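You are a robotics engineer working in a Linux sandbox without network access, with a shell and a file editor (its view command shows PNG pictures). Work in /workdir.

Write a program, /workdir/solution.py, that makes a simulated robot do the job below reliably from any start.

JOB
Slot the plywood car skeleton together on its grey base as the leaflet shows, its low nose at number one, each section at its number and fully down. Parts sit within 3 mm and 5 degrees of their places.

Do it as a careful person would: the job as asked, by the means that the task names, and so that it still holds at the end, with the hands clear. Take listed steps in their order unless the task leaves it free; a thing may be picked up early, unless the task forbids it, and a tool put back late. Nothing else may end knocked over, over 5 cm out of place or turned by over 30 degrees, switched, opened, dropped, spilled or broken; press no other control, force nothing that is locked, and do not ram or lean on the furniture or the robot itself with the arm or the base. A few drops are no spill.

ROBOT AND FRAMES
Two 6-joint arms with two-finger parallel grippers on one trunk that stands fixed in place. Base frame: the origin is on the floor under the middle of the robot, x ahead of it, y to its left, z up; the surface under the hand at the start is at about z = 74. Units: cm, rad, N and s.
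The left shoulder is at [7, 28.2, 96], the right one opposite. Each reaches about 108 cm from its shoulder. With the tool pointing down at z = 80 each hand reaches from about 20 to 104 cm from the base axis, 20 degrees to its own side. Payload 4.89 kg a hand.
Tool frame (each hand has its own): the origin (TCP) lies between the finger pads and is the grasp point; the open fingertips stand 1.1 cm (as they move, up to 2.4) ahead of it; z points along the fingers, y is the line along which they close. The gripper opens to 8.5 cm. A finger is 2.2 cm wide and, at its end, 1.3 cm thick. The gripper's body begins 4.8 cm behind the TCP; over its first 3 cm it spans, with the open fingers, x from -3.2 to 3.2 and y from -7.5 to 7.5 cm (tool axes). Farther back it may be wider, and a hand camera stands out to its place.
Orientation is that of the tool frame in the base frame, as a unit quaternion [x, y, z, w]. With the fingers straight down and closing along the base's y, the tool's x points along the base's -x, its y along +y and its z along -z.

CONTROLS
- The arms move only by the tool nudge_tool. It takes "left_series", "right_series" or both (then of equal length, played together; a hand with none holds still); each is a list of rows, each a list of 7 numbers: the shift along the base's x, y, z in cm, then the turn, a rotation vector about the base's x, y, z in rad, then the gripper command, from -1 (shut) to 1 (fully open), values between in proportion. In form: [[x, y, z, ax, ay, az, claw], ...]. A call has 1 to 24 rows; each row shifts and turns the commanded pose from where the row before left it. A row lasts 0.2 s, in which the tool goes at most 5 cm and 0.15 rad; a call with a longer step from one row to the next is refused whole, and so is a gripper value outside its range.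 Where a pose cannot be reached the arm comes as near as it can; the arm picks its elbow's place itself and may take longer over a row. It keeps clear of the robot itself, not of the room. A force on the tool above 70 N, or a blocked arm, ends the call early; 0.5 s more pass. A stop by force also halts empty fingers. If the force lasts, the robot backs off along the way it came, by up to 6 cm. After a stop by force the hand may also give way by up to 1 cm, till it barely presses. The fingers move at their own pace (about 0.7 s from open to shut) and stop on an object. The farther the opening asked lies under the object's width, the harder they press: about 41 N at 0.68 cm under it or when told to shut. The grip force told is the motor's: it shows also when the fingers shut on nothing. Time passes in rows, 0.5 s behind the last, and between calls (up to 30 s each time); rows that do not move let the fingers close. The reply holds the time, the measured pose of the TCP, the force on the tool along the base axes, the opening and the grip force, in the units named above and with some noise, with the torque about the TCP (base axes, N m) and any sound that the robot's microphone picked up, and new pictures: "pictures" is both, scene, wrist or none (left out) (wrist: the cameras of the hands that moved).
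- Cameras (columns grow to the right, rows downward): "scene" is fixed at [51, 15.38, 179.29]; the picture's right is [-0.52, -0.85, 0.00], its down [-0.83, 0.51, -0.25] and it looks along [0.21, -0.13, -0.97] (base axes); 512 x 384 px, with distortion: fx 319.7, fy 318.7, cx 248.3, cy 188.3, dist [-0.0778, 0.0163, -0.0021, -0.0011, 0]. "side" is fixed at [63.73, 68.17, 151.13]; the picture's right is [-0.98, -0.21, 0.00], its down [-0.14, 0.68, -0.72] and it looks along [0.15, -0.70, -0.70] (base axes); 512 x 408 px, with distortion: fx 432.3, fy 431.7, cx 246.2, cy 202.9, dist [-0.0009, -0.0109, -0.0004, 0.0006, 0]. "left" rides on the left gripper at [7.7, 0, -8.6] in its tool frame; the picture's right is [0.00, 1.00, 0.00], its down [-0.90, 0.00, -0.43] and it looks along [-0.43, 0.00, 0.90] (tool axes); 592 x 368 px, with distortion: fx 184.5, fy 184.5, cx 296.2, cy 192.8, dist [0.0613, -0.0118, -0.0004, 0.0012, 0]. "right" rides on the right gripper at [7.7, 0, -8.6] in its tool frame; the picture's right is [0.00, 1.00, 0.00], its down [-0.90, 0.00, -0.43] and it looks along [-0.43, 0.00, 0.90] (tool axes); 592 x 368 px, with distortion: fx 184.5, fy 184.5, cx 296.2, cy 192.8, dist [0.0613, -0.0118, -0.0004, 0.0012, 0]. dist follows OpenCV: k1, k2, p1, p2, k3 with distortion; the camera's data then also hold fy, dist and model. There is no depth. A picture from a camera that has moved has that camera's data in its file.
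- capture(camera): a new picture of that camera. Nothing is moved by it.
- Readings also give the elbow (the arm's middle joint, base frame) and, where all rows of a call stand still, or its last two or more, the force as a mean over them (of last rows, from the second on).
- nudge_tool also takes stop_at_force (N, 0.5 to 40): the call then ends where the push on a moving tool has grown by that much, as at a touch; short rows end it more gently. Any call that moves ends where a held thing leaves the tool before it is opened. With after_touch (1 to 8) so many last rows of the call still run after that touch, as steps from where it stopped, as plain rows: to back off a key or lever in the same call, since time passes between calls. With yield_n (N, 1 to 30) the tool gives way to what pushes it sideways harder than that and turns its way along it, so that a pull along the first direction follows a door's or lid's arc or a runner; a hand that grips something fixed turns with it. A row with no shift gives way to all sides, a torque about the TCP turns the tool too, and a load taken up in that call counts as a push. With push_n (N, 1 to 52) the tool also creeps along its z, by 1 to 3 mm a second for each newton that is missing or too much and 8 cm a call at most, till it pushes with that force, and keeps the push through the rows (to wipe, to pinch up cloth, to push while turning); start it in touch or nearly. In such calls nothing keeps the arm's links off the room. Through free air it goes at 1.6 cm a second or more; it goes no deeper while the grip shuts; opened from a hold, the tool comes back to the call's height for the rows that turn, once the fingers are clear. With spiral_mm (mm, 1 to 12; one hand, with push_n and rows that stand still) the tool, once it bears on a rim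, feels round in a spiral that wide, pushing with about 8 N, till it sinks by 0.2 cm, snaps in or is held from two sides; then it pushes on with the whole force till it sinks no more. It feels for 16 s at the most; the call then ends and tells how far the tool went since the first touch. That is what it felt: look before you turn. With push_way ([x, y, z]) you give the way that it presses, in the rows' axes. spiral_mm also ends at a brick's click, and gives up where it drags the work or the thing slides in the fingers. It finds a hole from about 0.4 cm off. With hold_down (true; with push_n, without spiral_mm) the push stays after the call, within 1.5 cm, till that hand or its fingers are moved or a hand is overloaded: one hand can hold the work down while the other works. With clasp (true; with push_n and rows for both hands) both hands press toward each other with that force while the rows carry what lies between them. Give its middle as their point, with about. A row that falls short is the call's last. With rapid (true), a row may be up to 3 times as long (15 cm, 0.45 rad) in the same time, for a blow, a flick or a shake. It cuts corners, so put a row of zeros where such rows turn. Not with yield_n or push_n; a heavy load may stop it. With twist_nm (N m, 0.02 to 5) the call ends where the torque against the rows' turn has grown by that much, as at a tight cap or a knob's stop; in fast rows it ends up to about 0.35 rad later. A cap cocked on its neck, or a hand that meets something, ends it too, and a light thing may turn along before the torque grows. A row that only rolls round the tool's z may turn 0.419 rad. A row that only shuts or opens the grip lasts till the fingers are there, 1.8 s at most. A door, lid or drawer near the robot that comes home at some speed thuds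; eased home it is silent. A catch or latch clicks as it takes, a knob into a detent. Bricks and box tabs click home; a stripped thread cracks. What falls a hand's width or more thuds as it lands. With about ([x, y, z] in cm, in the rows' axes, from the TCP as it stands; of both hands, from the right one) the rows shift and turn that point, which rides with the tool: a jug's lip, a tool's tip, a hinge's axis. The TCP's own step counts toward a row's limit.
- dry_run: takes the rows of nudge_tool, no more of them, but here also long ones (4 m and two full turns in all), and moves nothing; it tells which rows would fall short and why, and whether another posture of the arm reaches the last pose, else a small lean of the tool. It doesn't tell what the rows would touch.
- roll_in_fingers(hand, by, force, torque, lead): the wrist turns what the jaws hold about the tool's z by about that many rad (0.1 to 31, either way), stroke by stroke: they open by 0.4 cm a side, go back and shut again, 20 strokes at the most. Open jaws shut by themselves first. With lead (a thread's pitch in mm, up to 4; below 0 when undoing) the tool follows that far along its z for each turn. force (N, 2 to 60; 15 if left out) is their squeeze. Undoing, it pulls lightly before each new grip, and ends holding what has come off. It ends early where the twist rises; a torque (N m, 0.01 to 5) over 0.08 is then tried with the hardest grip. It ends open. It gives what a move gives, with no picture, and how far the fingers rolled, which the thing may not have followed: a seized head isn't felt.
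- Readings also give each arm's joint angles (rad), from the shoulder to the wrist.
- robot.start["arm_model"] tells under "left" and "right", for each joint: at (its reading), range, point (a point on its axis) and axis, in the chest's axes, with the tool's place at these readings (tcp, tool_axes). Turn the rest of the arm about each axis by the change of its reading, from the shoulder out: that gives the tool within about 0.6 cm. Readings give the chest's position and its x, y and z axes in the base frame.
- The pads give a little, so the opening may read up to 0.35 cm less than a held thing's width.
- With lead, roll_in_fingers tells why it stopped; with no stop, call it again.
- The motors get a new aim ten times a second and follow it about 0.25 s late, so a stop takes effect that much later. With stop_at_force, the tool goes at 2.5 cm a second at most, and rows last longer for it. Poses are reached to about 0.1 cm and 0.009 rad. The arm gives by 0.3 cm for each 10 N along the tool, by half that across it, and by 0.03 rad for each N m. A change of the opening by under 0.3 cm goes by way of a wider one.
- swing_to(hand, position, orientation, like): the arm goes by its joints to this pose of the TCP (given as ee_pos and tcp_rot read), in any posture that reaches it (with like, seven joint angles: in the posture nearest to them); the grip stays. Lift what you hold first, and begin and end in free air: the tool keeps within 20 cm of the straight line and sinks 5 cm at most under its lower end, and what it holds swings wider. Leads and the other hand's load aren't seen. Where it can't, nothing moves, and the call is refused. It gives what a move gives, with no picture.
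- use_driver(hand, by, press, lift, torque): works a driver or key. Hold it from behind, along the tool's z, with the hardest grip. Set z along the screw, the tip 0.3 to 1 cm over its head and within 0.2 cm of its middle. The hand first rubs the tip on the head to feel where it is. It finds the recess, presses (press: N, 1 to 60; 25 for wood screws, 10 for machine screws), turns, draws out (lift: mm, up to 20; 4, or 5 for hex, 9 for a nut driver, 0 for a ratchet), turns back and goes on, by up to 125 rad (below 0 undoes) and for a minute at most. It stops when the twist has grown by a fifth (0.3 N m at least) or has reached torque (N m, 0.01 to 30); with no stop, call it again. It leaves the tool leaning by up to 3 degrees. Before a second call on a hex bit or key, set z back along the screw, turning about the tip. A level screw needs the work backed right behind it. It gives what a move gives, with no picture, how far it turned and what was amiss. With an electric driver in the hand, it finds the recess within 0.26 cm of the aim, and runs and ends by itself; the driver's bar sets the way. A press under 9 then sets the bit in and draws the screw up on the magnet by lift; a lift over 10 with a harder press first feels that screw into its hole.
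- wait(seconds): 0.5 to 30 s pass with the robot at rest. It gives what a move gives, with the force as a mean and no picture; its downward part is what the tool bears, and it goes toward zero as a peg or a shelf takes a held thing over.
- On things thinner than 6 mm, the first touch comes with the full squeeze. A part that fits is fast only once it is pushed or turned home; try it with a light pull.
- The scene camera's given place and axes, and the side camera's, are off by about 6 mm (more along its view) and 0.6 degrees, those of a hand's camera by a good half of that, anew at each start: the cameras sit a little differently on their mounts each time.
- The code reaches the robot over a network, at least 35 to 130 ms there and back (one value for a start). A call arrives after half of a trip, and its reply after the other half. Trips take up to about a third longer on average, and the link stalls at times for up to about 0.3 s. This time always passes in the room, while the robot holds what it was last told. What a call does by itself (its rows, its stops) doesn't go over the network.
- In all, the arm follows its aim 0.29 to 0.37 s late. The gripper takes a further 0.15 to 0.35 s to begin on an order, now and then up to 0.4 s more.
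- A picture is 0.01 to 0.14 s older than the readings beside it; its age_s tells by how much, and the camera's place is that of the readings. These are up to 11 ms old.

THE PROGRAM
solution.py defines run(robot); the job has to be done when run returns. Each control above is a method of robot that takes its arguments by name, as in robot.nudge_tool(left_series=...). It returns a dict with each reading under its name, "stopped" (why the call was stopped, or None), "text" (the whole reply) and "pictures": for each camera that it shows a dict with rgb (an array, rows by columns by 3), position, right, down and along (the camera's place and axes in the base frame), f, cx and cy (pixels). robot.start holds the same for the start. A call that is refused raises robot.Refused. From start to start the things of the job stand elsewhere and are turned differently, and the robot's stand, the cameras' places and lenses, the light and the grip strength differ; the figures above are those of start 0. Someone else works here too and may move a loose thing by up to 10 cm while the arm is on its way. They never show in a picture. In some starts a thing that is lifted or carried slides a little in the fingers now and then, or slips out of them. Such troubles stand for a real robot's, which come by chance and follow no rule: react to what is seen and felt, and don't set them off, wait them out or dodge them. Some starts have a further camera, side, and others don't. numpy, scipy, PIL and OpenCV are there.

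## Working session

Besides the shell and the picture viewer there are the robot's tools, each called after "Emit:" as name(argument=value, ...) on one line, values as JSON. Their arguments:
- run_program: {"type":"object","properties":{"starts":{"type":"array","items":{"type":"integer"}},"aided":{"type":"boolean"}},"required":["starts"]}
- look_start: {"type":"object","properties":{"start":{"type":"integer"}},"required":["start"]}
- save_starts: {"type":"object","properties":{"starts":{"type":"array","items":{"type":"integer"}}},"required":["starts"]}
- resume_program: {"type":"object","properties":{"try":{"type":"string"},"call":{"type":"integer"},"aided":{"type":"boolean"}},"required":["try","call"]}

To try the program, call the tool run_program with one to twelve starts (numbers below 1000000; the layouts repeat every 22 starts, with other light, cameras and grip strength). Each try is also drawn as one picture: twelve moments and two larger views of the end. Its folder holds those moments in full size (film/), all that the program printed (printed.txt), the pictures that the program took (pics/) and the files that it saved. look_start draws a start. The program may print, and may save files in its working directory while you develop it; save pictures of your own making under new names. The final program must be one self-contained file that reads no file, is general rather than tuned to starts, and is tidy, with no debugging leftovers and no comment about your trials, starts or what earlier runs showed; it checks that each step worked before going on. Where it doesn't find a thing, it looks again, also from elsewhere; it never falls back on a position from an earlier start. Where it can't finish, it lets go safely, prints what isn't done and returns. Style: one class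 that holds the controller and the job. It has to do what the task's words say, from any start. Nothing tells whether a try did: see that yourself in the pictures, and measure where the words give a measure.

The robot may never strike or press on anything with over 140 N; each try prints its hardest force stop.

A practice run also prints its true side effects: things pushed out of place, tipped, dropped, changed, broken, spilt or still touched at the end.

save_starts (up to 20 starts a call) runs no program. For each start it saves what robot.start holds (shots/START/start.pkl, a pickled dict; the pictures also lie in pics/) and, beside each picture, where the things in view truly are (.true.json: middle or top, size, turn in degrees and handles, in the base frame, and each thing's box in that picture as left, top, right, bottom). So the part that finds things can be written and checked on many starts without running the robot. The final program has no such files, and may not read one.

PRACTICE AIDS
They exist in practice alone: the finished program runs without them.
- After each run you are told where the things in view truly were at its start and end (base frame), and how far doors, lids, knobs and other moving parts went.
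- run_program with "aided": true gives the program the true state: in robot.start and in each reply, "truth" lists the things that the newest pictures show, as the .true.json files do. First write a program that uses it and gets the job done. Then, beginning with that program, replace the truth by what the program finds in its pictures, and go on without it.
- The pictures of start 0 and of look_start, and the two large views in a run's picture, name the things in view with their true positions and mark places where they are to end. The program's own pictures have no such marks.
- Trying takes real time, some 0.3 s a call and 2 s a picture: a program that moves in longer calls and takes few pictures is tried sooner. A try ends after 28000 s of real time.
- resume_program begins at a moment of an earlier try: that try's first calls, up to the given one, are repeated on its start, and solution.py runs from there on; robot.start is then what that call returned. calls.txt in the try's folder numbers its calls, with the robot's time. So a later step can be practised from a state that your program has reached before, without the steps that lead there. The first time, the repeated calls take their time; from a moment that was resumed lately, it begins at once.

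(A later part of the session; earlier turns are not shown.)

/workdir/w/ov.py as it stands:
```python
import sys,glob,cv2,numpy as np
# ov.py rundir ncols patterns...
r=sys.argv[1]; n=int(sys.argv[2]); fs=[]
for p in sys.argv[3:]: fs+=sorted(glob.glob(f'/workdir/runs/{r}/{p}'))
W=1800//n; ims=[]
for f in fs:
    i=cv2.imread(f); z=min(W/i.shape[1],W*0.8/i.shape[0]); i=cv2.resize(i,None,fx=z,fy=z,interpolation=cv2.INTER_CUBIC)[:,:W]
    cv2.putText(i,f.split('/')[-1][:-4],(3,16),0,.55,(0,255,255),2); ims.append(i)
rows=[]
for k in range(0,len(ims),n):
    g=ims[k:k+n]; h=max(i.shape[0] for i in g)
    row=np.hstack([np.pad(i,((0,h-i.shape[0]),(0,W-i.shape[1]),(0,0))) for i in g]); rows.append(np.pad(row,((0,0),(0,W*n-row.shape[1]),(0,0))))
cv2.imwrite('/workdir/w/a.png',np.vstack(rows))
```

View /workdir/w/a.png

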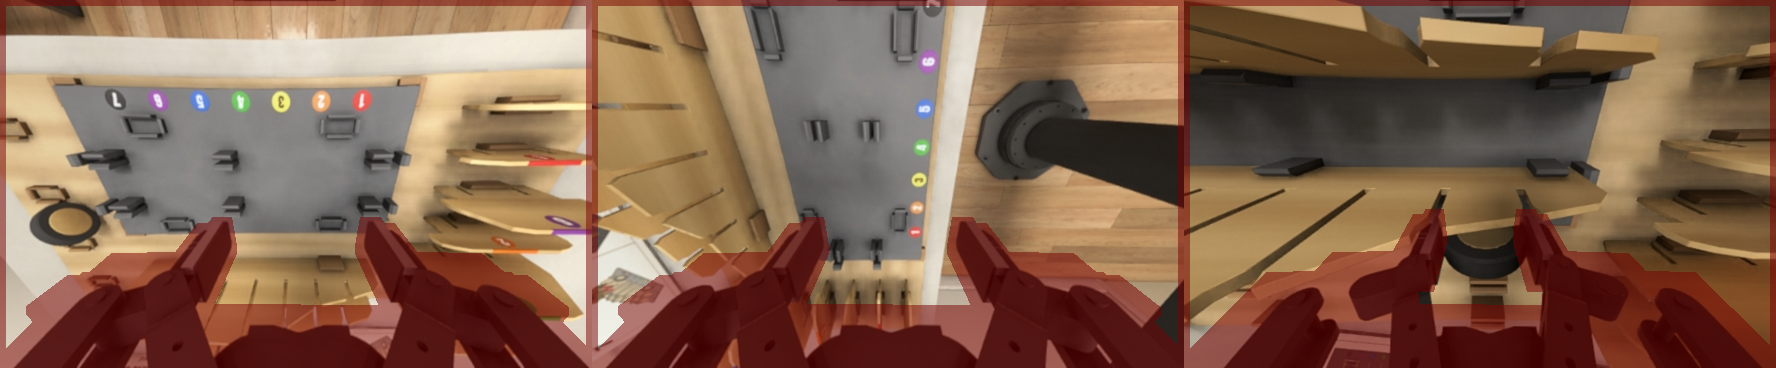

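Emit:
run_program(starts=[0,2,4])

```text
start 0: the program ran to its end; ended at 959 s after 523 calls; force stops 0; side effects: bk section4 is still touched; picture: runs/011_start0/film.png
truly, at the start (base frame, cm): wooden wheel disc middle [65.5, -23.4, 77.5], turned -131.0 degrees; wooden wheel disc middle [75.5, -35.8, 74.7], turned 178.0 degrees; wooden wheel disc middle [93.9, -26.0, 77.5], turned 57.0 degrees; wooden wheel disc middle [91.1, -35.2, 76.7], turned 86.0 degrees; plywood side profile middle [87.1, 0.5, 80.7], turned -90.0 degrees; plywood side profile middle [92.6, 0.5, 80.7], turned -90.0 degrees; plywood section middle [69.7, 29.5, 77.6], turned -90.0 degrees; plywood section middle [79.1, 29.5, 78.1], turned -90.0 degrees; plywood section middle [93.2, 29.5, 79.4], turned -90.0 degrees; plywood section middle [83.8, 29.5, 80.1], turned -90.0 degrees; plywood section middle [88.5, 29.5, 79.9], turned -90.0 degrees; plywood section middle [74.4, 29.5, 79.5], turned -90.0 degrees; plywood section middle [65.0, 29.5, 78.7], turned -90.0 degrees; grey skeleton base middle [72.0, 0.5, 76.7], turned -90.0 degrees; skeleton project board middle [79.1, 4.0, 75.7], turned -90.0 degrees
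truly, at the end (base frame, cm): wooden wheel disc middle [79.3, 11.0, 78.7], turned -90.0 degrees; wooden wheel disc middle [66.6, -10.1, 78.7], turned 90.0 degrees; wooden wheel disc middle [79.4, -10.1, 78.7], turned -90.0 degrees; wooden wheel disc middle [66.6, 11.1, 78.7], turned 90.0 degrees; plywood side profile middle [76.0, 0.5, 81.9], turned -90.0 degrees; plywood side profile middle [70.0, 0.5, 81.9], turned -90.0 degrees; plywood section middle [72.9, 13.1, 80.0], turned 179.0 degrees; plywood section middle [73.0, 8.9, 80.5], turned 180.0 degrees; plywood section middle [73.0, 4.7, 81.8], turned 180.0 degrees; plywood section middle [73.0, 0.5, 84.0], turned 0.0 degrees; plywood section middle [88.5, 29.5, 79.9], turned -90.0 degrees; plywood section middle [74.4, 29.5, 79.5], turned -90.0 degrees; plywood section middle [65.0, 29.5, 78.7], turned -90.0 degrees; grey skeleton base middle [72.0, 0.5, 76.7], turned -90.0 degrees; skeleton project board middle [79.1, 4.0, 75.7], turned -90.0 degrees; car skeleton leaflet middle [112.7, 9.3, 87.3], turned -103.0 degrees
9, in g
    try: return f(self, *a, **k)
                ~^^^^^^^^^^^^^^^
  File "solution.py", line 1033, in place_plate
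    raise RuntimeError("it did not go down")
RuntimeError: it did not go down

calls | 523 | time | 959.3 | !! place_plate RuntimeError('it did not go down')

start 2: the program ran to its end; ended at 973 s after 522 calls; force stops 0; side effects: bk section4 is still touched; picture: runs/011_start2/film.png
truly, at the start (base frame, cm): wooden wheel disc middle [68.1, -35.6, 76.7], turned -170.0 degrees; wooden wheel disc middle [94.1, -24.2, 77.5], turned -50.0 degrees; wooden wheel disc middle [86.4, -35.2, 76.7], turned 90.0 degrees; wooden wheel disc middle [61.9, -35.9, 76.7], turned 65.0 degrees; plywood side profile middle [87.1, 0.5, 80.7], turned -90.0 degrees; plywood side profile middle [92.6, 0.5, 80.7], turned -90.0 degrees; plywood section middle [69.7, 29.5, 77.6], turned -90.0 degrees; plywood section middle [79.1, 29.5, 78.1], turned -90.0 degrees; plywood section middle [93.2, 29.5, 79.4], turned -90.0 degrees; plywood section middle [83.8, 29.5, 80.1], turned -90.0 degrees; plywood section middle [88.5, 29.5, 79.9], turned -90.0 degrees; plywood section middle [74.4, 29.5, 79.5], turned -90.0 degrees; plywood section middle [65.0, 29.5, 78.7], turned -90.0 degrees; grey skeleton base middle [72.0, 0.5, 76.7], turned -90.0 degrees; skeleton project board middle [79.1, 4.0, 75.7], turned -90.0 degrees
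truly, at the end (base frame, cm): wooden wheel disc middle [66.5, -10.1, 78.7], turned 90.0 degrees; wooden wheel disc middle [79.4, -10.0, 78.7], turned 90.0 degrees; wooden wheel disc middle [66.6, 10.9, 78.7], turned 90.0 degrees; wooden wheel disc middle [79.4, 10.9, 78.7], turned -90.0 degrees; plywood side profile middle [75.9, 0.5, 81.9], turned -90.0 degrees; plywood side profile middle [69.9, 0.5, 81.9], turned -90.0 degrees; plywood section middle [72.9, 13.1, 80.0], turned -180.0 degrees; plywood section middle [72.9, 8.9, 80.5], turned -180.0 degrees; plywood section middle [72.9, 4.7, 81.8], turned -180.0 degrees; plywood section middle [72.9, 0.5, 84.0], turned -180.0 degrees; plywood section middle [88.5, 29.5, 79.9], turned -90.0 degrees; plywood section middle [74.4, 29.5, 79.5], turned -90.0 degrees; plywood section middle [65.0, 29.5, 78.7], turned -90.0 degrees; grey skeleton base middle [72.0, 0.5, 76.7], turned -90.0 degrees; skeleton project board middle [79.1, 4.0, 75.7], turned -90.0 degrees; car skeleton leaflet middle [115.8, 10.3, 87.3], turned -94.0 degrees
9, in g
    try: return f(self, *a, **k)
                ~^^^^^^^^^^^^^^^
  File "solution.py", line 1033, in place_plate
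    raise RuntimeError("it did not go down")
RuntimeError: it did not go down

calls | 522 | time | 973.3 | !! place_plate RuntimeError('it did not go down')

start 4: the program ran to its end; ended at 513 s after 268 calls; force stops 0; side effects: none; picture: runs/011_start4/film.png
truly, at the start (base frame, cm): wooden wheel disc middle [88.7, -17.2, 77.5], turned -45.0 degrees; wooden wheel disc middle [95.5, -18.6, 77.5], turned -139.0 degrees; wooden wheel disc middle [73.7, -24.8, 76.7], turned -156.0 degrees; wooden wheel disc middle [72.9, -12.4, 77.5], turned 13.0 degrees; plywood side profile middle [87.1, 10.5, 80.7], turned -90.0 degrees; plywood side profile middle [92.6, 10.5, 80.7], turned -90.0 degrees; plywood section middle [69.7, 39.5, 77.6], turned -90.0 degrees; plywood section middle [79.1, 39.5, 78.1], turned -90.0 degrees; plywood section middle [93.2, 39.5, 79.4], turned -90.0 degrees; plywood section middle [83.8, 39.5, 80.1], turned -90.0 degrees; plywood section middle [88.5, 39.5, 79.9], turned -90.0 degrees; plywood section middle [74.4, 39.5, 79.5], turned -90.0 degrees; plywood section middle [65.0, 39.5, 78.7], turned -90.0 degrees; grey skeleton base middle [72.0, 10.5, 76.7], turned -90.0 degrees
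truly, at the end (base frame, cm): wooden wheel disc middle [66.6, 20.9, 78.7], turned -90.0 degrees; wooden wheel disc middle [79.4, -0.1, 78.7], turned -90.0 degrees; wooden wheel disc middle [73.7, -24.8, 76.7], turned -156.0 degrees; wooden wheel disc middle [79.4, 21.0, 78.7], turned -90.0 degrees; plywood side profile middle [75.9, 10.4, 81.9], turned -90.0 degrees; plywood side profile middle [70.0, 10.5, 81.9], turned -90.0 degrees; plywood section middle [69.7, 39.5, 77.6], turned -90.0 degrees; plywood section middle [79.1, 39.5, 78.1], turned -90.0 degrees; plywood section middle [93.2, 39.5, 79.4], turned -90.0 degrees; plywood section middle [83.8, 39.5, 80.1], turned -90.0 degrees; plywood section middle [88.5, 39.5, 79.9], turned -90.0 degrees; plywood section middle [74.4, 39.5, 79.5], turned -90.0 degrees; plywood section middle [65.0, 39.5, 78.7], turned -90.0 degrees; skeleton project board middle [79.1, 14.0, 75.7], turned -90.0 degrees; grey skeleton base middle [72.0, 10.5, 76.7], turned -90.0 degrees; car skeleton leaflet middle [113.9, 15.6, 87.3], turned -85.0 degrees
try: return f(self, *a, **k)
                ~^^^^^^^^^^^^^^^
  File "solution.py", line 1053, in place_wheel
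    raise RuntimeError("no wheel is within reach")
RuntimeError: no wheel is within reach

calls | 268 | time | 513.3 | !! place_wheel RuntimeError('no wheel is within reach')
```

```bash
cd /workdir; sed -n '/== place_plate section 3/,$p' runs/011_start0/log.txt | grep -vE "n4 d|capture" | cut -c1-200 | head -120; python3 w/ov.py 011_start0 4 'ov_[345]*facing*'
```

```text
== place_plate section 3
== take_plate section 3
#401 t747 R n24 d[-23.12 -42.84  10.84] r1.614 g8.5  -> [-21.89 -48.74  30.91] F[0.4, -0.9, 0.8] T[0.03, -0.01, 0.02] o8.5
#402 t748 R n3 d[-2.01 -3.73  0.94] r0.143 g8.5  -> [-23.98 -52.45  31.94] F[-0.2, 0.2, 0.2] T[-0.02, 0.01, 0.0] o8.5
#403 t752 L n18 d[20.42 20.56 -1.44] r1.570 g8.5  -> [21.4  28.89 14.81] F[0.3, 0.4, 0.5] T[-0.02, -0.03, 0.02] o8.52
   fit_standing section 3 share 0.90 moved [-0.01  0.06  0.  ] [0.   0.   0.55] at [21.17 28.97 -1.2 ] x[-0.008, 1.0, 0.0] y[-1.0, -0.008, 0.0] (0.0s)
#405 t754 L n1 d[0. 0. 0.] r0.000 g1.1  -> [21.4  28.88 14.8 ] F[0.04, 0.03, 0.25] T[-0.01, -0.03, 0.0] o1.09
#406 t756 L n3 d[-0.24  0.09  1.42] r0.011 g1.1  -> [21.17 29.04 16.24] F[-0.2, 1.2, -0.5] T[0.01, 0.03, 0.01] o1.09
#407 t758 L n6 d[-0.02 -0.07 -2.5 ] r0.000 g1.1 {'stop_at_force': 5} -> [21.12 28.82 13.66] F[-0.2, -0.8, -0.2] T[0.0, 0.02, -0.01] o1.09
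#408 t760 L n6 d[ 0.03  0.15 -2.5 ] r0.000 g1.1 {'stop_at_force': 5} -> [21.11 29.06 11.21] F[0.5, -0.4, 0.1] T[-0.02, 0.01, -0.02] o1.09
#409 t762 L n6 d[ 0.04 -0.09 -2.5 ] r0.000 g1.1 {'stop_at_force': 5} -> [21.22 29.    8.67] F[-0.2, -0.3, 0.4] T[-0.01, 0.02, -0.02] o1.09
#410 t762 L n1 d[-0.07 -0.03 -0.36] r0.000 g1.1 {'stop_at_force': 5} -> [21.15 28.92  8.37] F[0.1, -0.5, 0.3] T[-0.03, -0.01, -0.02] o1.09
#411 t764 L n1 d[0. 0. 0.] r0.000 g0.0  -> [21.15 28.92  8.36] F[-0.04, -0.17, 0.16] T[0.02, 0.03, 0.01] o0.4
#412 t766 L n5 d[0. 0. 3.] r0.000 g0.0  -> [21.09 28.86 11.27] F[-0.1, 0.7, -0.3] T[-0.01, 0.03, 0.0] o0.4
#413 t771 L n24 d[-20.15 -24.65  12.09] r1.582 g0.0  -> [ 1.01  4.19 23.44] F[-0.2, -0.1, -1.1] T[-0.01, -0.01, -0.03] o0.4
#414 t777 R n24 d[ 23.01  38.8  -10.63] r1.617 g8.5  -> [ -1.08 -13.61  21.34] F[0.9, 0.9, 0.3] T[0.01, 0.06, 0.05] o8.5
#415 t778 R n3 d[ 2.    3.37 -0.92] r0.143 g8.5  -> [  0.87 -10.16  20.58] F[-0.3, 0.2, 0.3] T[0.02, 0.03, 0.0] o8.5
   fit_facing section 3 share 0.94 moved [0.05 0.   0.05] [-0.    0.05 -0.  ] at [ 1.04  4.2  13.92] x[1.0, -0.002, -0.003] y[0.002, 1.0, 0.002] (0.4s)
#417 t780 L n6 d[-0.04 -0.   -2.5 ] r0.000 g0.0 {'stop_at_force': 6} -> [ 1.06  4.26 20.94] F[0.7, -0.5, -0.9] T[-0.01, -0.01, -0.01] o0.4
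#418 t782 L n2 d[-0.13 -0.08 -0.43] r0.000 g0.0 {'stop_at_force': 6} -> [ 0.99  4.18 20.46] F[0.6, -0.7, -0.3] T[0.01, 0.02, -0.03] o0.4
   fit_facing section 3 share 0.92 moved [-0. -0. -0.] [ 0.   0.2 -0. ] at [ 1.05  4.2  10.94] x[1.0, -0.002, -0.006] y[0.002, 1.0, 0.002] (0.3s)
      feel 9.75 [ 0.1   0.04 -0.46] [-0.37  1.92 -3.  ] [0.05 0.01 9.75]
      feel 9.47 [-0.15 -0.19 -0.48] [-1.18 -3.46  0.01] [0.02 0.02 9.47]
      feel 9.25 [-0.12 -0.27 -0.11] [4.57 2.85 2.02] [0.02 0.03 9.25]
      feel 9.01 [-0.12 -0.09 -0.37] [ 3.86 -4.17  1.  ] [0.01 0.03 9.01]
      feel 8.71 [ 0.18 -0.3  -0.62] [ 1.87  1.67 -2.98] [0.02 0.04 8.71]
      feel 8.47 [-0.04  0.2  -0.27] [-4.9  -2.4  -3.01] [-0.09  0.02  8.47]
      feel 8.25 [ 0.18  0.02 -0.6 ] [-1.18  1.67 -2.  ] [-0.11  0.04  8.25]
      feel 8.04 [ 0.   -0.04 -0.24] [0.39 1.98 2.  ] [-0.08  0.02  8.04]
      feel 7.73 [ 0.13 -0.06 -0.18] [ 0.57 -0.77  1.01] [-0.09  0.02  7.73]
      feel 7.46 [ 0.03 -0.12 -0.38] [-0.85 -2.74 -0.99] [-0.02  0.06  7.46]
      feel 7.27 [ 0.08 -0.03 -0.63] [ 1.3   0.72 -1.  ] [-0.02  0.06  7.27]
      feel 6.96 [ 0.21  0.1  -0.14] [ 0.05 -0.01 -0.  ] [0.   0.05 6.96]
      feel 6.7 [-0.19 -0.24 -0.4 ] [ 0.29 -1.84 -0.99] [-0.09  0.06  6.7 ]
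      feel 6.44 [ 0.36  0.03 -0.19] [1.72 4.41 1.  ] [-0.08  0.1   6.44]
      feel 6.22 [ 0.18  0.22 -0.31] [ 0.91  5.69 -3.01] [-0.09  0.1   6.22]
      feel 6.04 [ 0.08 -0.12 -0.4 ] [ 3.15 -0.26 -0.99] [-0.08  0.07  6.04]
      feel 5.83 [-0.05  0.26 -0.35] [-4.47  2.5   0.98] [-0.07  0.1   5.83]
      feel 5.64 [ 0.17 -0.65  0.23] [-2.81  2.63 -0.96] [-0.07  0.05  5.64]
      feel 5.24 [ 0.02 -0.17 -0.37] [ 3.63 -1.83 -0.99] [-0.08  0.07  5.24]
      feel 4.93 [ 0.04 -0.22 -0.26] [ 1.1  -0.64  0.02] [-0.1   0.05  4.93]
      feel 4.74 [-0.08 -0.01 -0.25] [ 4.1  -1.78 -0.  ] [-0.09  0.07  4.74]
      feel 4.51 [-0.33 -0.42 -0.41] [ 2.01  0.83 -1.98] [-0.08  0.06  4.51]
      feel 4.23 [ 0.14  0.11 -0.11] [-0.05  1.33 -0.  ] [-0.08  0.07  4.23]
      feel 3.99 [-0.09 -0.29 -0.29] [ 2.77 -0.88 -1.98] [-0.07  0.08  3.99]
      feel 3.75 [ 0.02  0.   -0.54] [1.01 0.15 0.  ] [-0.13 -0.01  3.75]
      feel 3.46 [ 0.09 -0.23 -0.38] [ 4.2  -0.17  0.02] [-0.06 -0.01  3.46]
      feel 3.26 [ 0.   -0.12 -0.17] [ 3.15 -2.01 -2.99] [-0.04  0.    3.26]
      feel 2.92 [ 0.08 -0.22 -0.6 ] [ 3.11 -1.28 -2.98] [-0.13  0.06  2.92]
      feel 2.75 [ 0.02 -0.7  -0.26] [1.67 4.17 1.05] [-0.1   0.08  2.75]
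      feel 2.5 [ 0.16 -0.04 -0.18] [-0.62  0.51  4.01] [-0.05  0.06  2.5 ]
      feel 2.3 [ 0.14 -0.01 -0.36] [ 1.1  -2.69 -1.  ] [-0.04  0.05  2.3 ]
      feel 1.96 [ 0.13  0.1  -0.52] [-0.94  0.2  -3.  ] [-0.04  0.06  1.96]
      feel 1.76 [-0.29 -0.08 -0.18] [-4.24 -1.77  2.  ] [-0.05  0.05  1.76]
      feel 1.47 [ 0.1  -0.12 -0.35] [0.15 3.93 3.01] [-0.04  0.03  1.47]
      feel 1.26 [-0.37 -0.11 -0.27] [1.05 1.46 0.  ] [0.04 0.   1.26]
      feel 1.02 [-0.05  0.06 -0.42] [-4.56 -2.5  -1.  ] [-0.05  0.05  1.02]
      feel 0.73 [-0.1  -0.07 -0.55] [ 3.68  0.01 -2.  ] [0.01 0.04 0.73]
      feel 0.52 [ 0.12 -0.09 -0.21] [ 1.86  1.13 -0.99] [0.01 0.02 0.52]
      feel 0.32 [-0.03  0.24 -0.32] [0.72 0.69 1.98] [0.04 0.02 0.32]
      feel 0.02 [-0.16  0.    0.47] [-0.01 -3.48 -3.  ] [0.05 0.02 0.02]
#460 t845 L n1 d[0. 0. 0.] r0.000 g1.1  -> [ 0.97  4.2  10.74] F[-0.13, -0.01, 0.37] T[-0.02, 0.0, 0.05] o1.09
#461 t846 L n5 d[0. 0. 3.] r0.000 g1.1  -> [ 0.99  4.29 13.67] F[0.1, 0.3, 1.0] T[-0.01, 0.02, -0.01] o1.09
#463 t850 L n1 d[0. 0. 0.] r0.000 g8.5  -> [ 0.91  4.25 16.22] F[-0.11, 0.2, -0.07] T[0.04, -0.02, 0.0] o8.5
== place_plate section 4
== take_plate section 4
#464 t856 R n24 d[-22.9  -38.93  10.52] r1.619 g8.5  -> [-22.16 -49.15  31.09] F[-0.6, 0.1, -0.4] T[0.04, -0.02, -0.01] o8.5
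#465 t857 R n3 d[-1.99 -3.38  0.92] r0.144 g8.5  -> [-24.19 -52.48  31.8 ] F[0.5, 0.6, 0.0] T[0.01, -0.03, -0.02] o8.5
#466 t862 L n18 d[10.95 24.74 -1.36] r1.571 g8.5  -> [11.81 28.99 14.71] F[-0.6, 0.1, 1.0] T[0.02, 0.0, -0.01] o8.5
   fit_standing section 4 share 0.76 moved [0.01 0.04 0.  ] [0.   0.   0.08] at [11.81 29.   -1.2 ] x[0.0, 1.0, 0.0] y[-1.0, 0.0, 0.0] (0.0s)
#468 t864 L n1 d[0. 0. 0.] r0.000 g1.1  -> [11.81 28.99 14.71] F[-0.16, 0.13, 0.02] T[0.02, -0.02, 0.01] o1.07
#469 t865 L n2 d[-0.01  0.01  1.51] r0.000 g1.1  -> [11.81 28.98 16.28] F[-0.9, -1.0, 1.1] T[-0.04, 0.01, 0.01] o1.07
#470 t867 L n6 d[-0.01  0.02 -2.5 ] r0.000 g1.1 {'stop_at_force': 5} -> [11.81 28.92 13.69] F[0.2, -0.6, -0.2] T[0.0, -0.01, 0.02] o1.07
#471 t869 L n6 d[-0.01  0.08 -2.5 ] r0.000 g1.1 {'stop_at_force': 5} -> [11.72 29.07 11.26] F[0.2, 0.4, 0.6] T[-0.03, 0.0, 0.0] o1.07
#473 t872 L n1 d[0. 0. 0.] r0.000 g0.0  -> [11.87 29.    9.6 ] F[-0.21, 0.03, 0.21] T[-0.01, 0.04, -0.01] o0.4
#474 t874 L n5 d[0. 0. 3.] r0.000 g0.0  -> [11.88 28.94 12.6 ] F[-0.2, -0.1, -1.1] T[0.03, 0.0, 0.04] o0.4
#475 t879 L n24 d[ -3.86 -10.25  12.  ] r1.668 g0.0  -> [ 8.03 18.8  24.58] F[0.3, -0.6, 0.1] T[-0.01, 0.0, -0.02] o0.4
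#476 t885 L n24 d[ -5.45 -14.47   0.  ] r2.354 g0.0  -> [ 2.42  4.35 24.58] F[0.1, -0.5, 0.1] T[-0.01, 0.0, 0.03] o0.4
#477 t887 L n8 d[-1.59 -4.22  0.  ] r0.687 g0.0  -> [ 0.77  0.21 24.54] F[-0.4, 0.2, -0.6] T[0.0, 0.03, 0.0] o0.4
#478 t893 R n24 d[ 23.17  34.95 -10.53] r1.618 g8.5  -> [ -0.82 -17.49  21.29] F[0.4, 1.0, 0.6] T[0.04, -0.05, 0.01] o8.5
#479 t894 R n3 d[ 2.01  3.04 -0.92] r0.144 g8.5  -> [  1.12 -14.4   20.32] F[-0.2, -1.1, 0.5] T[0.01, 0.0, 0.0] o8.5
   fit_facing section 4 share 0.96 moved [-0.04  0.    0.04] [-0.    0.02  0.  ] at [ 0.81  0.2  13.86] x[-1.0, -0.008, 0.002] y[0.008, -1.0, -0.002] (0.4s)
#481 t896 L n2 d[ 0.17 -0.18 -0.06] r0.009 g0.0  -> [ 0.95 -0.08 24.5 ] F[-0.6, 0.8, 0.5] T[0.04, -0.04, 0.0] o0.4
#482 t897 L n3 d[ 0.03  0.06 -1.34] r0.000 g0.0 {'stop_at_force': 6} -> [ 1.01 -0.01 23.18] F[0.5, 1.3, -0.3] T[0.02, -0.01, -0.01] o0.4
   fit_facing section 4 share 0.95 moved [-0.02  0.    0.01] [-0.    0.04  0.  ] at [ 1.05  0.01 12.44] x[-1.0, 0.002, 0.001] y[-0.002, -1.0, -0.002] (0.3s)
      feel 11.26 [-0.03 -0.16 -0.25] [-0.28  1.67 -1.99] [-0.05 -0.01 11.26]
      feel 11.06 [-0.36 -0.07 -0.43] [ 0.76 -5.89 -0.  ] [-0.07 -0.01 11.06]
      feel 10.75 [ 0.06 -0.06 -0.48] [-0.34  0.62  1.  ] [-0.04 -0.02 10.75]
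      feel 10.5 [-0.17  0.02 -0.38] [ 4.79  2.16 -4.  ] [-0.05 -0.01 10.5 ]
      feel 10.23 [ 0.04  0.15 -0.38] [-2.6   3.41 -0.01] [-0.05 -0.   10.23]
      feel 10.04 [-0.03  0.27 -0.51] [-0.89  0.65  1.99] [-0.14  0.05 10.04]
      feel 9.72 [ 0.25 -0.06 -0.43] [5.65 4.67 1.01] [-0.07  0.03  9.72]
      feel 9.5 [ 0.03 -0.13 -0.33] [-0.6  -0.69 -0.99] [-0.08  0.02  9.5 ]
      feel 9.3 [-0.04  0.28 -0.44] [-3.    0.55 -0.01] [-0.07  0.05  9.3 ]
      feel 9.0 [ 0.02 -0.1  -0.34] [ 1.08  0.2  -2.  ] [-0.1  -0.02  9.  ]
      feel 8.67 [ 0.07 -0.09 -0.29] [-2.03  1.74  1.01] [-0.1  -0.    8.67]
      feel 8.45 [ 0.06  0.11 -0.12] [-4.18  2.64  2.  ] [-0.1  -0.02  8.45]
      feel 8.17 [-0.15  0.04 -0.46] [ 1.58 -1.63 -1.01] [-0.1  -0.02  8.17]
      feel 7.95 [-0.18 -0.09 -0.22] [ 1.97 -3.94 -2.  ] [-0.1  -0.02  7.95]
      feel 7.74 [-0.05  0.11 -0.27] [-0.18 -1.55  0.99] [-0.11 -0.    7.74]
      feel 7.52 [-0.3   0.18 -0.54] [-5.92 -5.25 -0.01] [-0.12 -0.    7.52]
      feel 7.22 [-0.02 -0.07 -0.52] [-3.24  5.76  0.  ] [-0.05 -0.06  7.22]
      feel 7.01 [ 0.08 -1.09 -0.07] [ 3.71  2.86 -0.95] [-0.09 -0.06  7.01]
      feel 6.72 [-0.04 -0.52 -0.16] [ 3.59 -1.44  1.02] [-0.11 -0.08  6.72]
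      feel 6.52 [ 0.18  0.05 -0.4 ] [ 0.47  0.92 -2.  ] [-0.04  0.01  6.52]
      feel 6.21 [ 0.04 -0.09 -0.37] [-0.02 -0.59 -1.  ] [-0.06 -0.03  6.21]
      feel 6.02 [ 0.11  0.01 -0.43] [-0.1  -3.84 -1.  ] [-0.07 -0.05  6.02]
      feel 5.8 [ 0.09 -0.35 -0.41] [3.77 1.95 0.02] [-0.06 -0.06  5.8 ]
      feel 5.49 [-0.05  0.03 -0.3 ] [-2.32 -2.55 -0.  ] [-0.07 -0.05  5.49]
      feel 5.21 [-0.2  -0.11 -0.68] [-0.8  -4.18  1.  ] [-0.06 -0.03  5.21]
      feel 5.0 [ 0.07  0.16 -0.4 ] [-1.71 -1.27  0.99] [-0.07 -0.05  5.  ]
      feel 4.72 [ 0.16  0.09 -0.57] [-1.96  0.69  2.  ] [-0.07 -0.03  4.72]
      feel 4.53 [-0.08 -0.09 -0.54] [2.98 0.12 0.  ] [-0.07 -0.03  4.53]
      feel 4.22 [ 0.11  0.28 -0.61] [4.   6.15 3.99] [-0.08 -0.02  4.22]
      feel 3.96 [-0.31 -0.25 -0.31] [ 0.69 -8.35  2.  ] [-0.06 -0.02  3.96]
      feel 3.66 [-0.03 -0.1  -0.43] [ 2.08  0.66 -2.  ] [-0.06 -0.02  3.66]
      feel 3.48 [-0.04  0.1  -0.16] [-0.07 -1.44 -0.01] [-0.06 -0.03  3.48]
      feel 3.25 [ 0.02  0.08 -0.64] [-2.85 -0.81  1.  ] [-0.06 -0.05  3.25]
      feel 2.99 [ 0.07 -0.23 -0.22] [ 4.48 -0.26  1.01] [-0.06 -0.08  2.99]
      feel 2.7 [-0.09  0.   -0.33] [ 1.01 -1.98 -2.  ] [-0.06 -0.05  2.7 ]
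```

View /workdir/w/a.png

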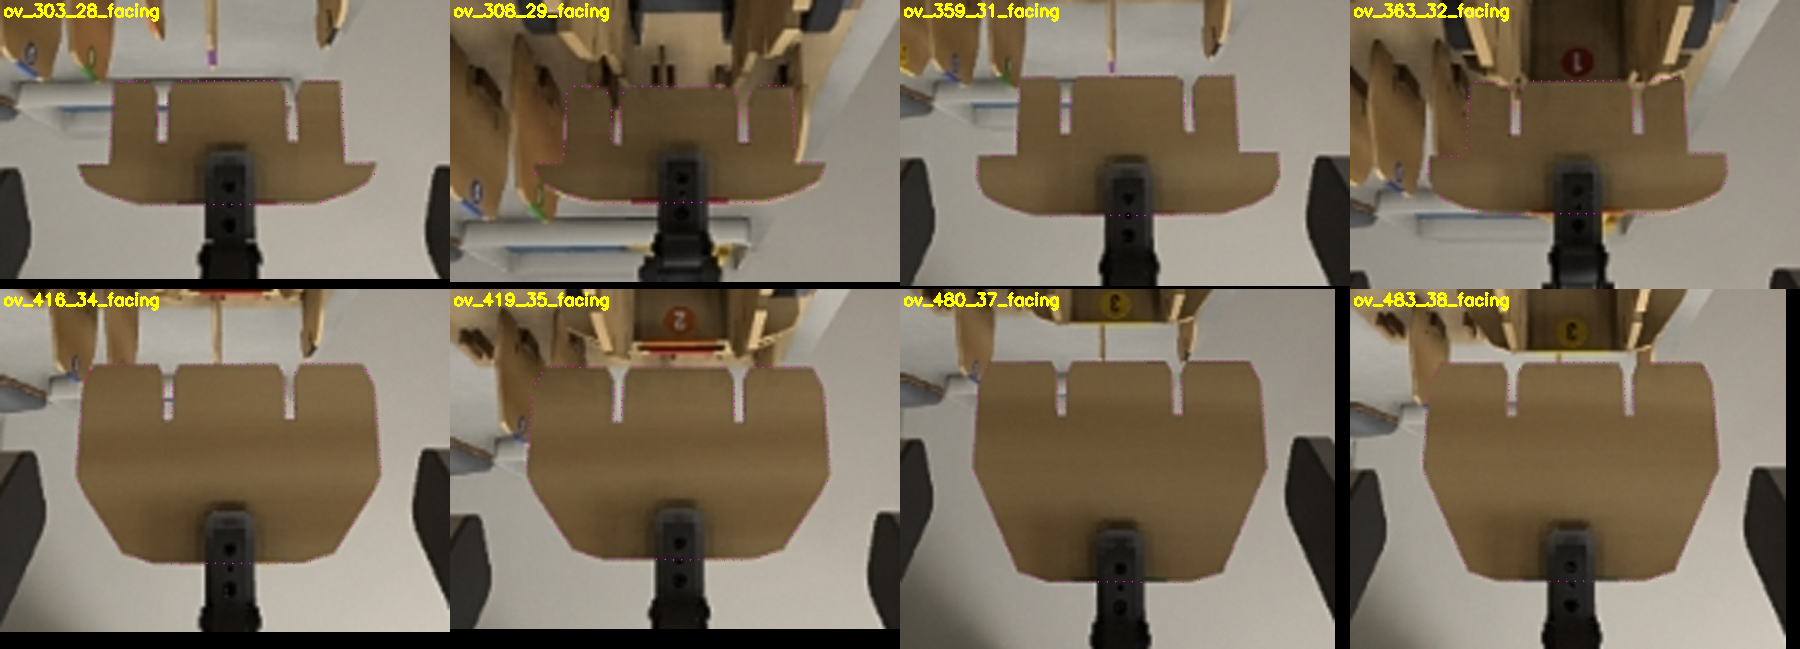

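```bash
cd /workdir && for r in runs/008* runs/009* runs/010* runs/011*; do echo $r $(stat -c '%y' $r/solution.py $r/log.txt $r/film.png $r/pics/000_scene.png| cut -c12-19) $(ls -tr $r/ov_* | sed -n '1p;$p' | xargs stat -c '%y' | cut -c12-19) $(tail -1 $r/calls.txt); done; ls -l --time-style=full-iso runs/011_start0/ov_* | awk '{print $7,$9}' | cut -c1-8,19- | sed -n '1,40p' | sed 's/runs.*ov_//' | tr '\n' ' '; sed -n '/== find_loose/,$p' runs/011_start4/log.txt | grep -E "fit_wheel|==" | head -40 | cut -c1-160
```

```text
runs/008_start0 11:16:48 11:20:01 00:00:00 00:00:00 11:18:31 11:19:56 90 193.7 s nudge_tool
runs/009_start0 11:24:15 11:31:05 00:00:00 00:00:00 11:26:02 11:31:05 166 348.9 s capture
runs/009_start3 11:24:19 11:31:23 00:00:00 00:00:00 11:26:07 11:31:19 182 387.6 s nudge_tool
runs/010_start0 11:33:46 11:39:50 00:00:00 00:00:00 11:35:22 11:39:39 165 340.6 s nudge_tool
runs/010_start3 11:33:46 11:37:08 00:00:00 00:00:00 11:35:26 11:36:50 91 205.4 s nudge_tool
runs/011_start0 11:43:29 12:04:35 00:00:00 00:00:00 11:45:23 12:02:32 523 959.3 s nudge_tool
runs/011_start2 11:43:29 12:06:34 00:00:00 00:00:00 11:45:26 12:03:48 522 973.3 s nudge_tool
runs/011_start4 11:43:28 11:52:53 00:00:00 00:00:00 11:45:22 11:52:19 268 513.4 s capture
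11:45:23 044_1_standing.jpg 11:45:47 054_2_facing.jpg 11:45:59 060_3_facing.jpg 11:47:02 087_4_standing.jpg 11:47:28 097_5_facing.jpg 11:47:43 104_6_facing.jpg 11:48:53 136_7_wheel.jpg 11:48:59 143_8_wheel.jpg 11:49:12 149_9_wheel.jpg 11:49:24 157_10_wheel.jpg 11:49:40 166_11_wheel.jpg 11:49:57 172_12_wheel.jpg 11:50:04 179_13_wheel.jpg 11:50:26 187_14_wheel.jpg 11:50:40 195_15_wheel.jpg 11:51:01 206_16_wheel.jpg 11:51:08 210_17_wheel.jpg 11:51:16 217_18_wheel.jpg 11:51:30 226_19_wheel.jpg 11:51:41 233_20_wheel.jpg 11:52:08 246_21_wheel.jpg 11:52:17 251_22_wheel.jpg 11:52:25 259_23_wheel.jpg 11:52:41 267_24_wheel.jpg 11:52:54 275_25_wheel.jpg 11:53:17 285_26_wheel.jpg 11:53:28 290_27_standing.jpg 11:54:06 303_28_facing.jpg 11:54:15 308_29_facing.jpg 11:55:45 346_30_standing.jpg 11:56:13 359_31_facing.jpg 11:56:21 363_32_facing.jpg 11:58:27 404_33_standing.jpg 11:59:04 416_34_facing.jpg 11:59:11 419_35_facing.jpg 12:01:28 467_36_standing.jpg 12:02:25 480_37_facing.jpg 12:02:32 483_38_facing.jpg == find_loose_wheels
   fit_wheel  share 1.00 moved [ 0.09 -0.29  0.04] [ 0.17  0.   -5.71] at [  1.72 -35.21   0.74] x[0.911, 0.411, -0.0] y[-0.411, 0.911, 0.003] (0.3s)
   fit_wheel  share 1.00 moved [-0.03 -0.06  0.02] [ 0.12  0.   -3.64] at [ 23.53 -29.06   1.52] x[0.751, 0.661, -0.0] y[-0.661, 0.751, 0.002] (0.2s)
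   fit_wheel  share 1.00 moved [-0.04  0.13  0.08] [ 0.16  0.   -1.88] at [  0.92 -22.89   1.58] x[0.974, 0.227, -0.0] y[-0.227, 0.974, 0.003] (0.3s)
   fit_wheel  share 0.98 moved [ 0.09 -0.38  0.03] [ 0.24  0.   -0.16] at [ 16.7  -27.67   1.53] x[-0.705, 0.709, -0.0] y[-0.709, -0.705, 0.004] (0.2s)
== place_plate the far side profile
== take_plate the far side profile
== place_plate the near side profile
== take_plate the near side profile
== find_loose_wheels
   fit_wheel  share 1.00 moved [ 0.   -0.07  0.  ] [ 0.29 -0.   -3.33] at [ 23.55 -29.05   1.5 ] x[0.747, 0.665, -0.0] y[-0.665, 0.747, 0.005] (0.1s)
   fit_wheel  share 0.95 moved [ 0.09 -0.41 -0.02] [-0.04  0.    0.16] at [ 16.73 -27.65   1.48] x[-0.709, 0.705, -0.0] y[-0.705, -0.709, -0.001] (0.1s)
   fit_wheel  share 0.90 moved [-0.03  0.12  0.06] [-0.23  0.   -1.9 ] at [  0.94 -22.9    1.56] x[0.974, 0.227, 0.0] y[-0.227, 0.974, -0.004] (0.1s)
   fit_wheel  share 0.31 moved [-0.22  0.54  0.1 ] [-0.03 -0.    0.05] at [  1.78 -35.1   -0.76] x[1.0, 0.0, 0.001] y[-0.001, 0.001, 1.0] (0.1s)
   fit_wheel  share 0.45 moved [ 0.54 -0.3   0.14] [ 0.05  0.   -5.49] at [ 1.8  -4.96  2.84] x[0.096, 0.995, -0.0] y[-0.995, 0.096, 0.001] (0.1s)
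   fit_wheel  share 0.35 moved [0.05 0.28 0.33] [-0.06  0.   29.3 ] at [ 1.22 -2.45  3.03] x[-0.489, 0.872, -0.0] y[-0.872, -0.489, -0.001] (0.1s)
   fit_wheel  share 0.35 moved [-0.62  0.02 -0.39] [0.27 0.   3.9 ] at [39.1  -4.18  0.31] x[-0.981, 0.193, 0.0] y[-0.193, -0.981, 0.005] (0.1s)
   fit_wheel  share 0.50 moved [0.66 0.38 0.27] [0.16 0.   8.37] at [  5.3  -17.27   2.97] x[0.116, 0.993, 0.0] y[-0.993, 0.116, 0.003] (0.1s)
== place_wheel (7.4, 10.5)
   fit_wheel  share 0.88 moved [ 0.01  0.14 -0.29] [ 0.09  0.   -0.33] at [  0.93 -22.76   1.27] x[0.975, 0.221, 0.0] y[-0.221, 0.975, -0.002] (0.0s)
   fit_wheel  share 1.00 moved [ 0.   -0.03  0.17] [-0.73 -0.    0.27] at [  0.94 -22.79   1.43] x[0.974, 0.226, 0.0] y[-0.226, 0.974, -0.015] (0.0s)
   fit_wheel  share 1.00 moved [ 0.02 -0.24  0.09] [ 0.26 -0.   -0.15] at [ 7.28 10.47 16.62] x[-0.001, -1.0, 0.0] y[1.0, -0.001, 0.001] (0.0s)
   fit_wheel  share 0.66 moved [-0.02 -0.01  0.01] [-0.79 -0.   -0.26] at [ 7.42 10.55  3.95] x[-0.008, -1.0, 0.002] y[1.0, -0.008, -0.013] (0.0s)
   fit_wheel  share 1.00 moved [-0.08  0.03 -0.17] [-0.2   0.   -0.43] at [ 7.43 10.58  2.53] x[-0.008, -1.0, 0.0] y[1.0, -0.008, -0.003] (0.0s)
== place_wheel (7.4, -10.5)
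   fit_wheel  share 0.92 moved [ 0.01  0.05 -0.02] [-0.15 -0.   -0.16] at [ 23.53 -29.     1.48] x[0.738, 0.652, 0.173] y[-0.662, 0.749, 0.003] (0.0s)
   fit_wheel  share 0.93 moved [ 0.02 -0.05  0.05] [-0.46 -0.    0.14] at [ 23.58 -29.03   1.53] x[0.737, 0.654, 0.173] y[-0.663, 0.748, -0.005] (0.0s)
   fit_wheel  share 0.96 moved [-0.03  0.03  0.11] [ 0.27 -0.   -0.28] at [  7.57 -10.64  16.53] x[0.004, 0.986, 0.169] y[-1.0, 0.003, 0.009] (0.0s)
   fit_wheel  share 0.78 moved [-0.   -0.01 -0.01] [ 0.15 -0.   -0.07] at [  7.47 -10.49   4.02] x[0.004, 0.985, 0.173] y[-1.0, 0.004, -0.002] (0.0s)
   fit_wheel  share 0.75 moved [ 0.01 -0.05  0.09] [-0.14  0.    0.02] at [  7.45 -10.51   2.79] x[-0.0, 0.985, 0.174] y[-1.0, 0.0, -0.002] (0.0s)
== place_wheel (-5.4, 10.5)
   fit_wheel  share 0.97 moved [ 0.01  0.05 -0.05] [-0.37  0.    0.32] at [ 16.68 -27.68   1.44] x[-0.713, 0.701, -0.0] y[-0.701, -0.713, -0.007] (0.0s)
   fit_wheel  share 1.00 moved [-0.   -0.06  0.07] [-0.08 -0.   -0.13] at [ 16.73 -27.64   1.5 ] x[-0.711, 0.703, -0.0] y[-0.703, -0.711, -0.008] (0.0s)
   fit_wheel  share 0.99 moved [-0.03 -0.01  0.16] [ 0.62 -0.   -0.59] at [-5.79 10.31 16.65] x[0.017, 1.0, -0.004] y[-1.0, 0.017, 0.013] (0.0s)
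   fit_wheel  share 0.83 moved [-0.04  0.12 -0.01] [1.17 0.   0.66] at [-5.58 10.5   4.11] x[-0.008, 1.0, 0.002] y[-1.0, -0.008, 0.021] (0.0s)
   fit_wheel  share 1.00 moved [-0.05  0.02 -0.04] [-0.05  0.   -0.19] at [-5.42 10.45  2.66] x[0.003, 1.0, 0.0] y[-1.0, 0.003, -0.001] (0.0s)
== place_wheel (-5.4, -10.5)
```

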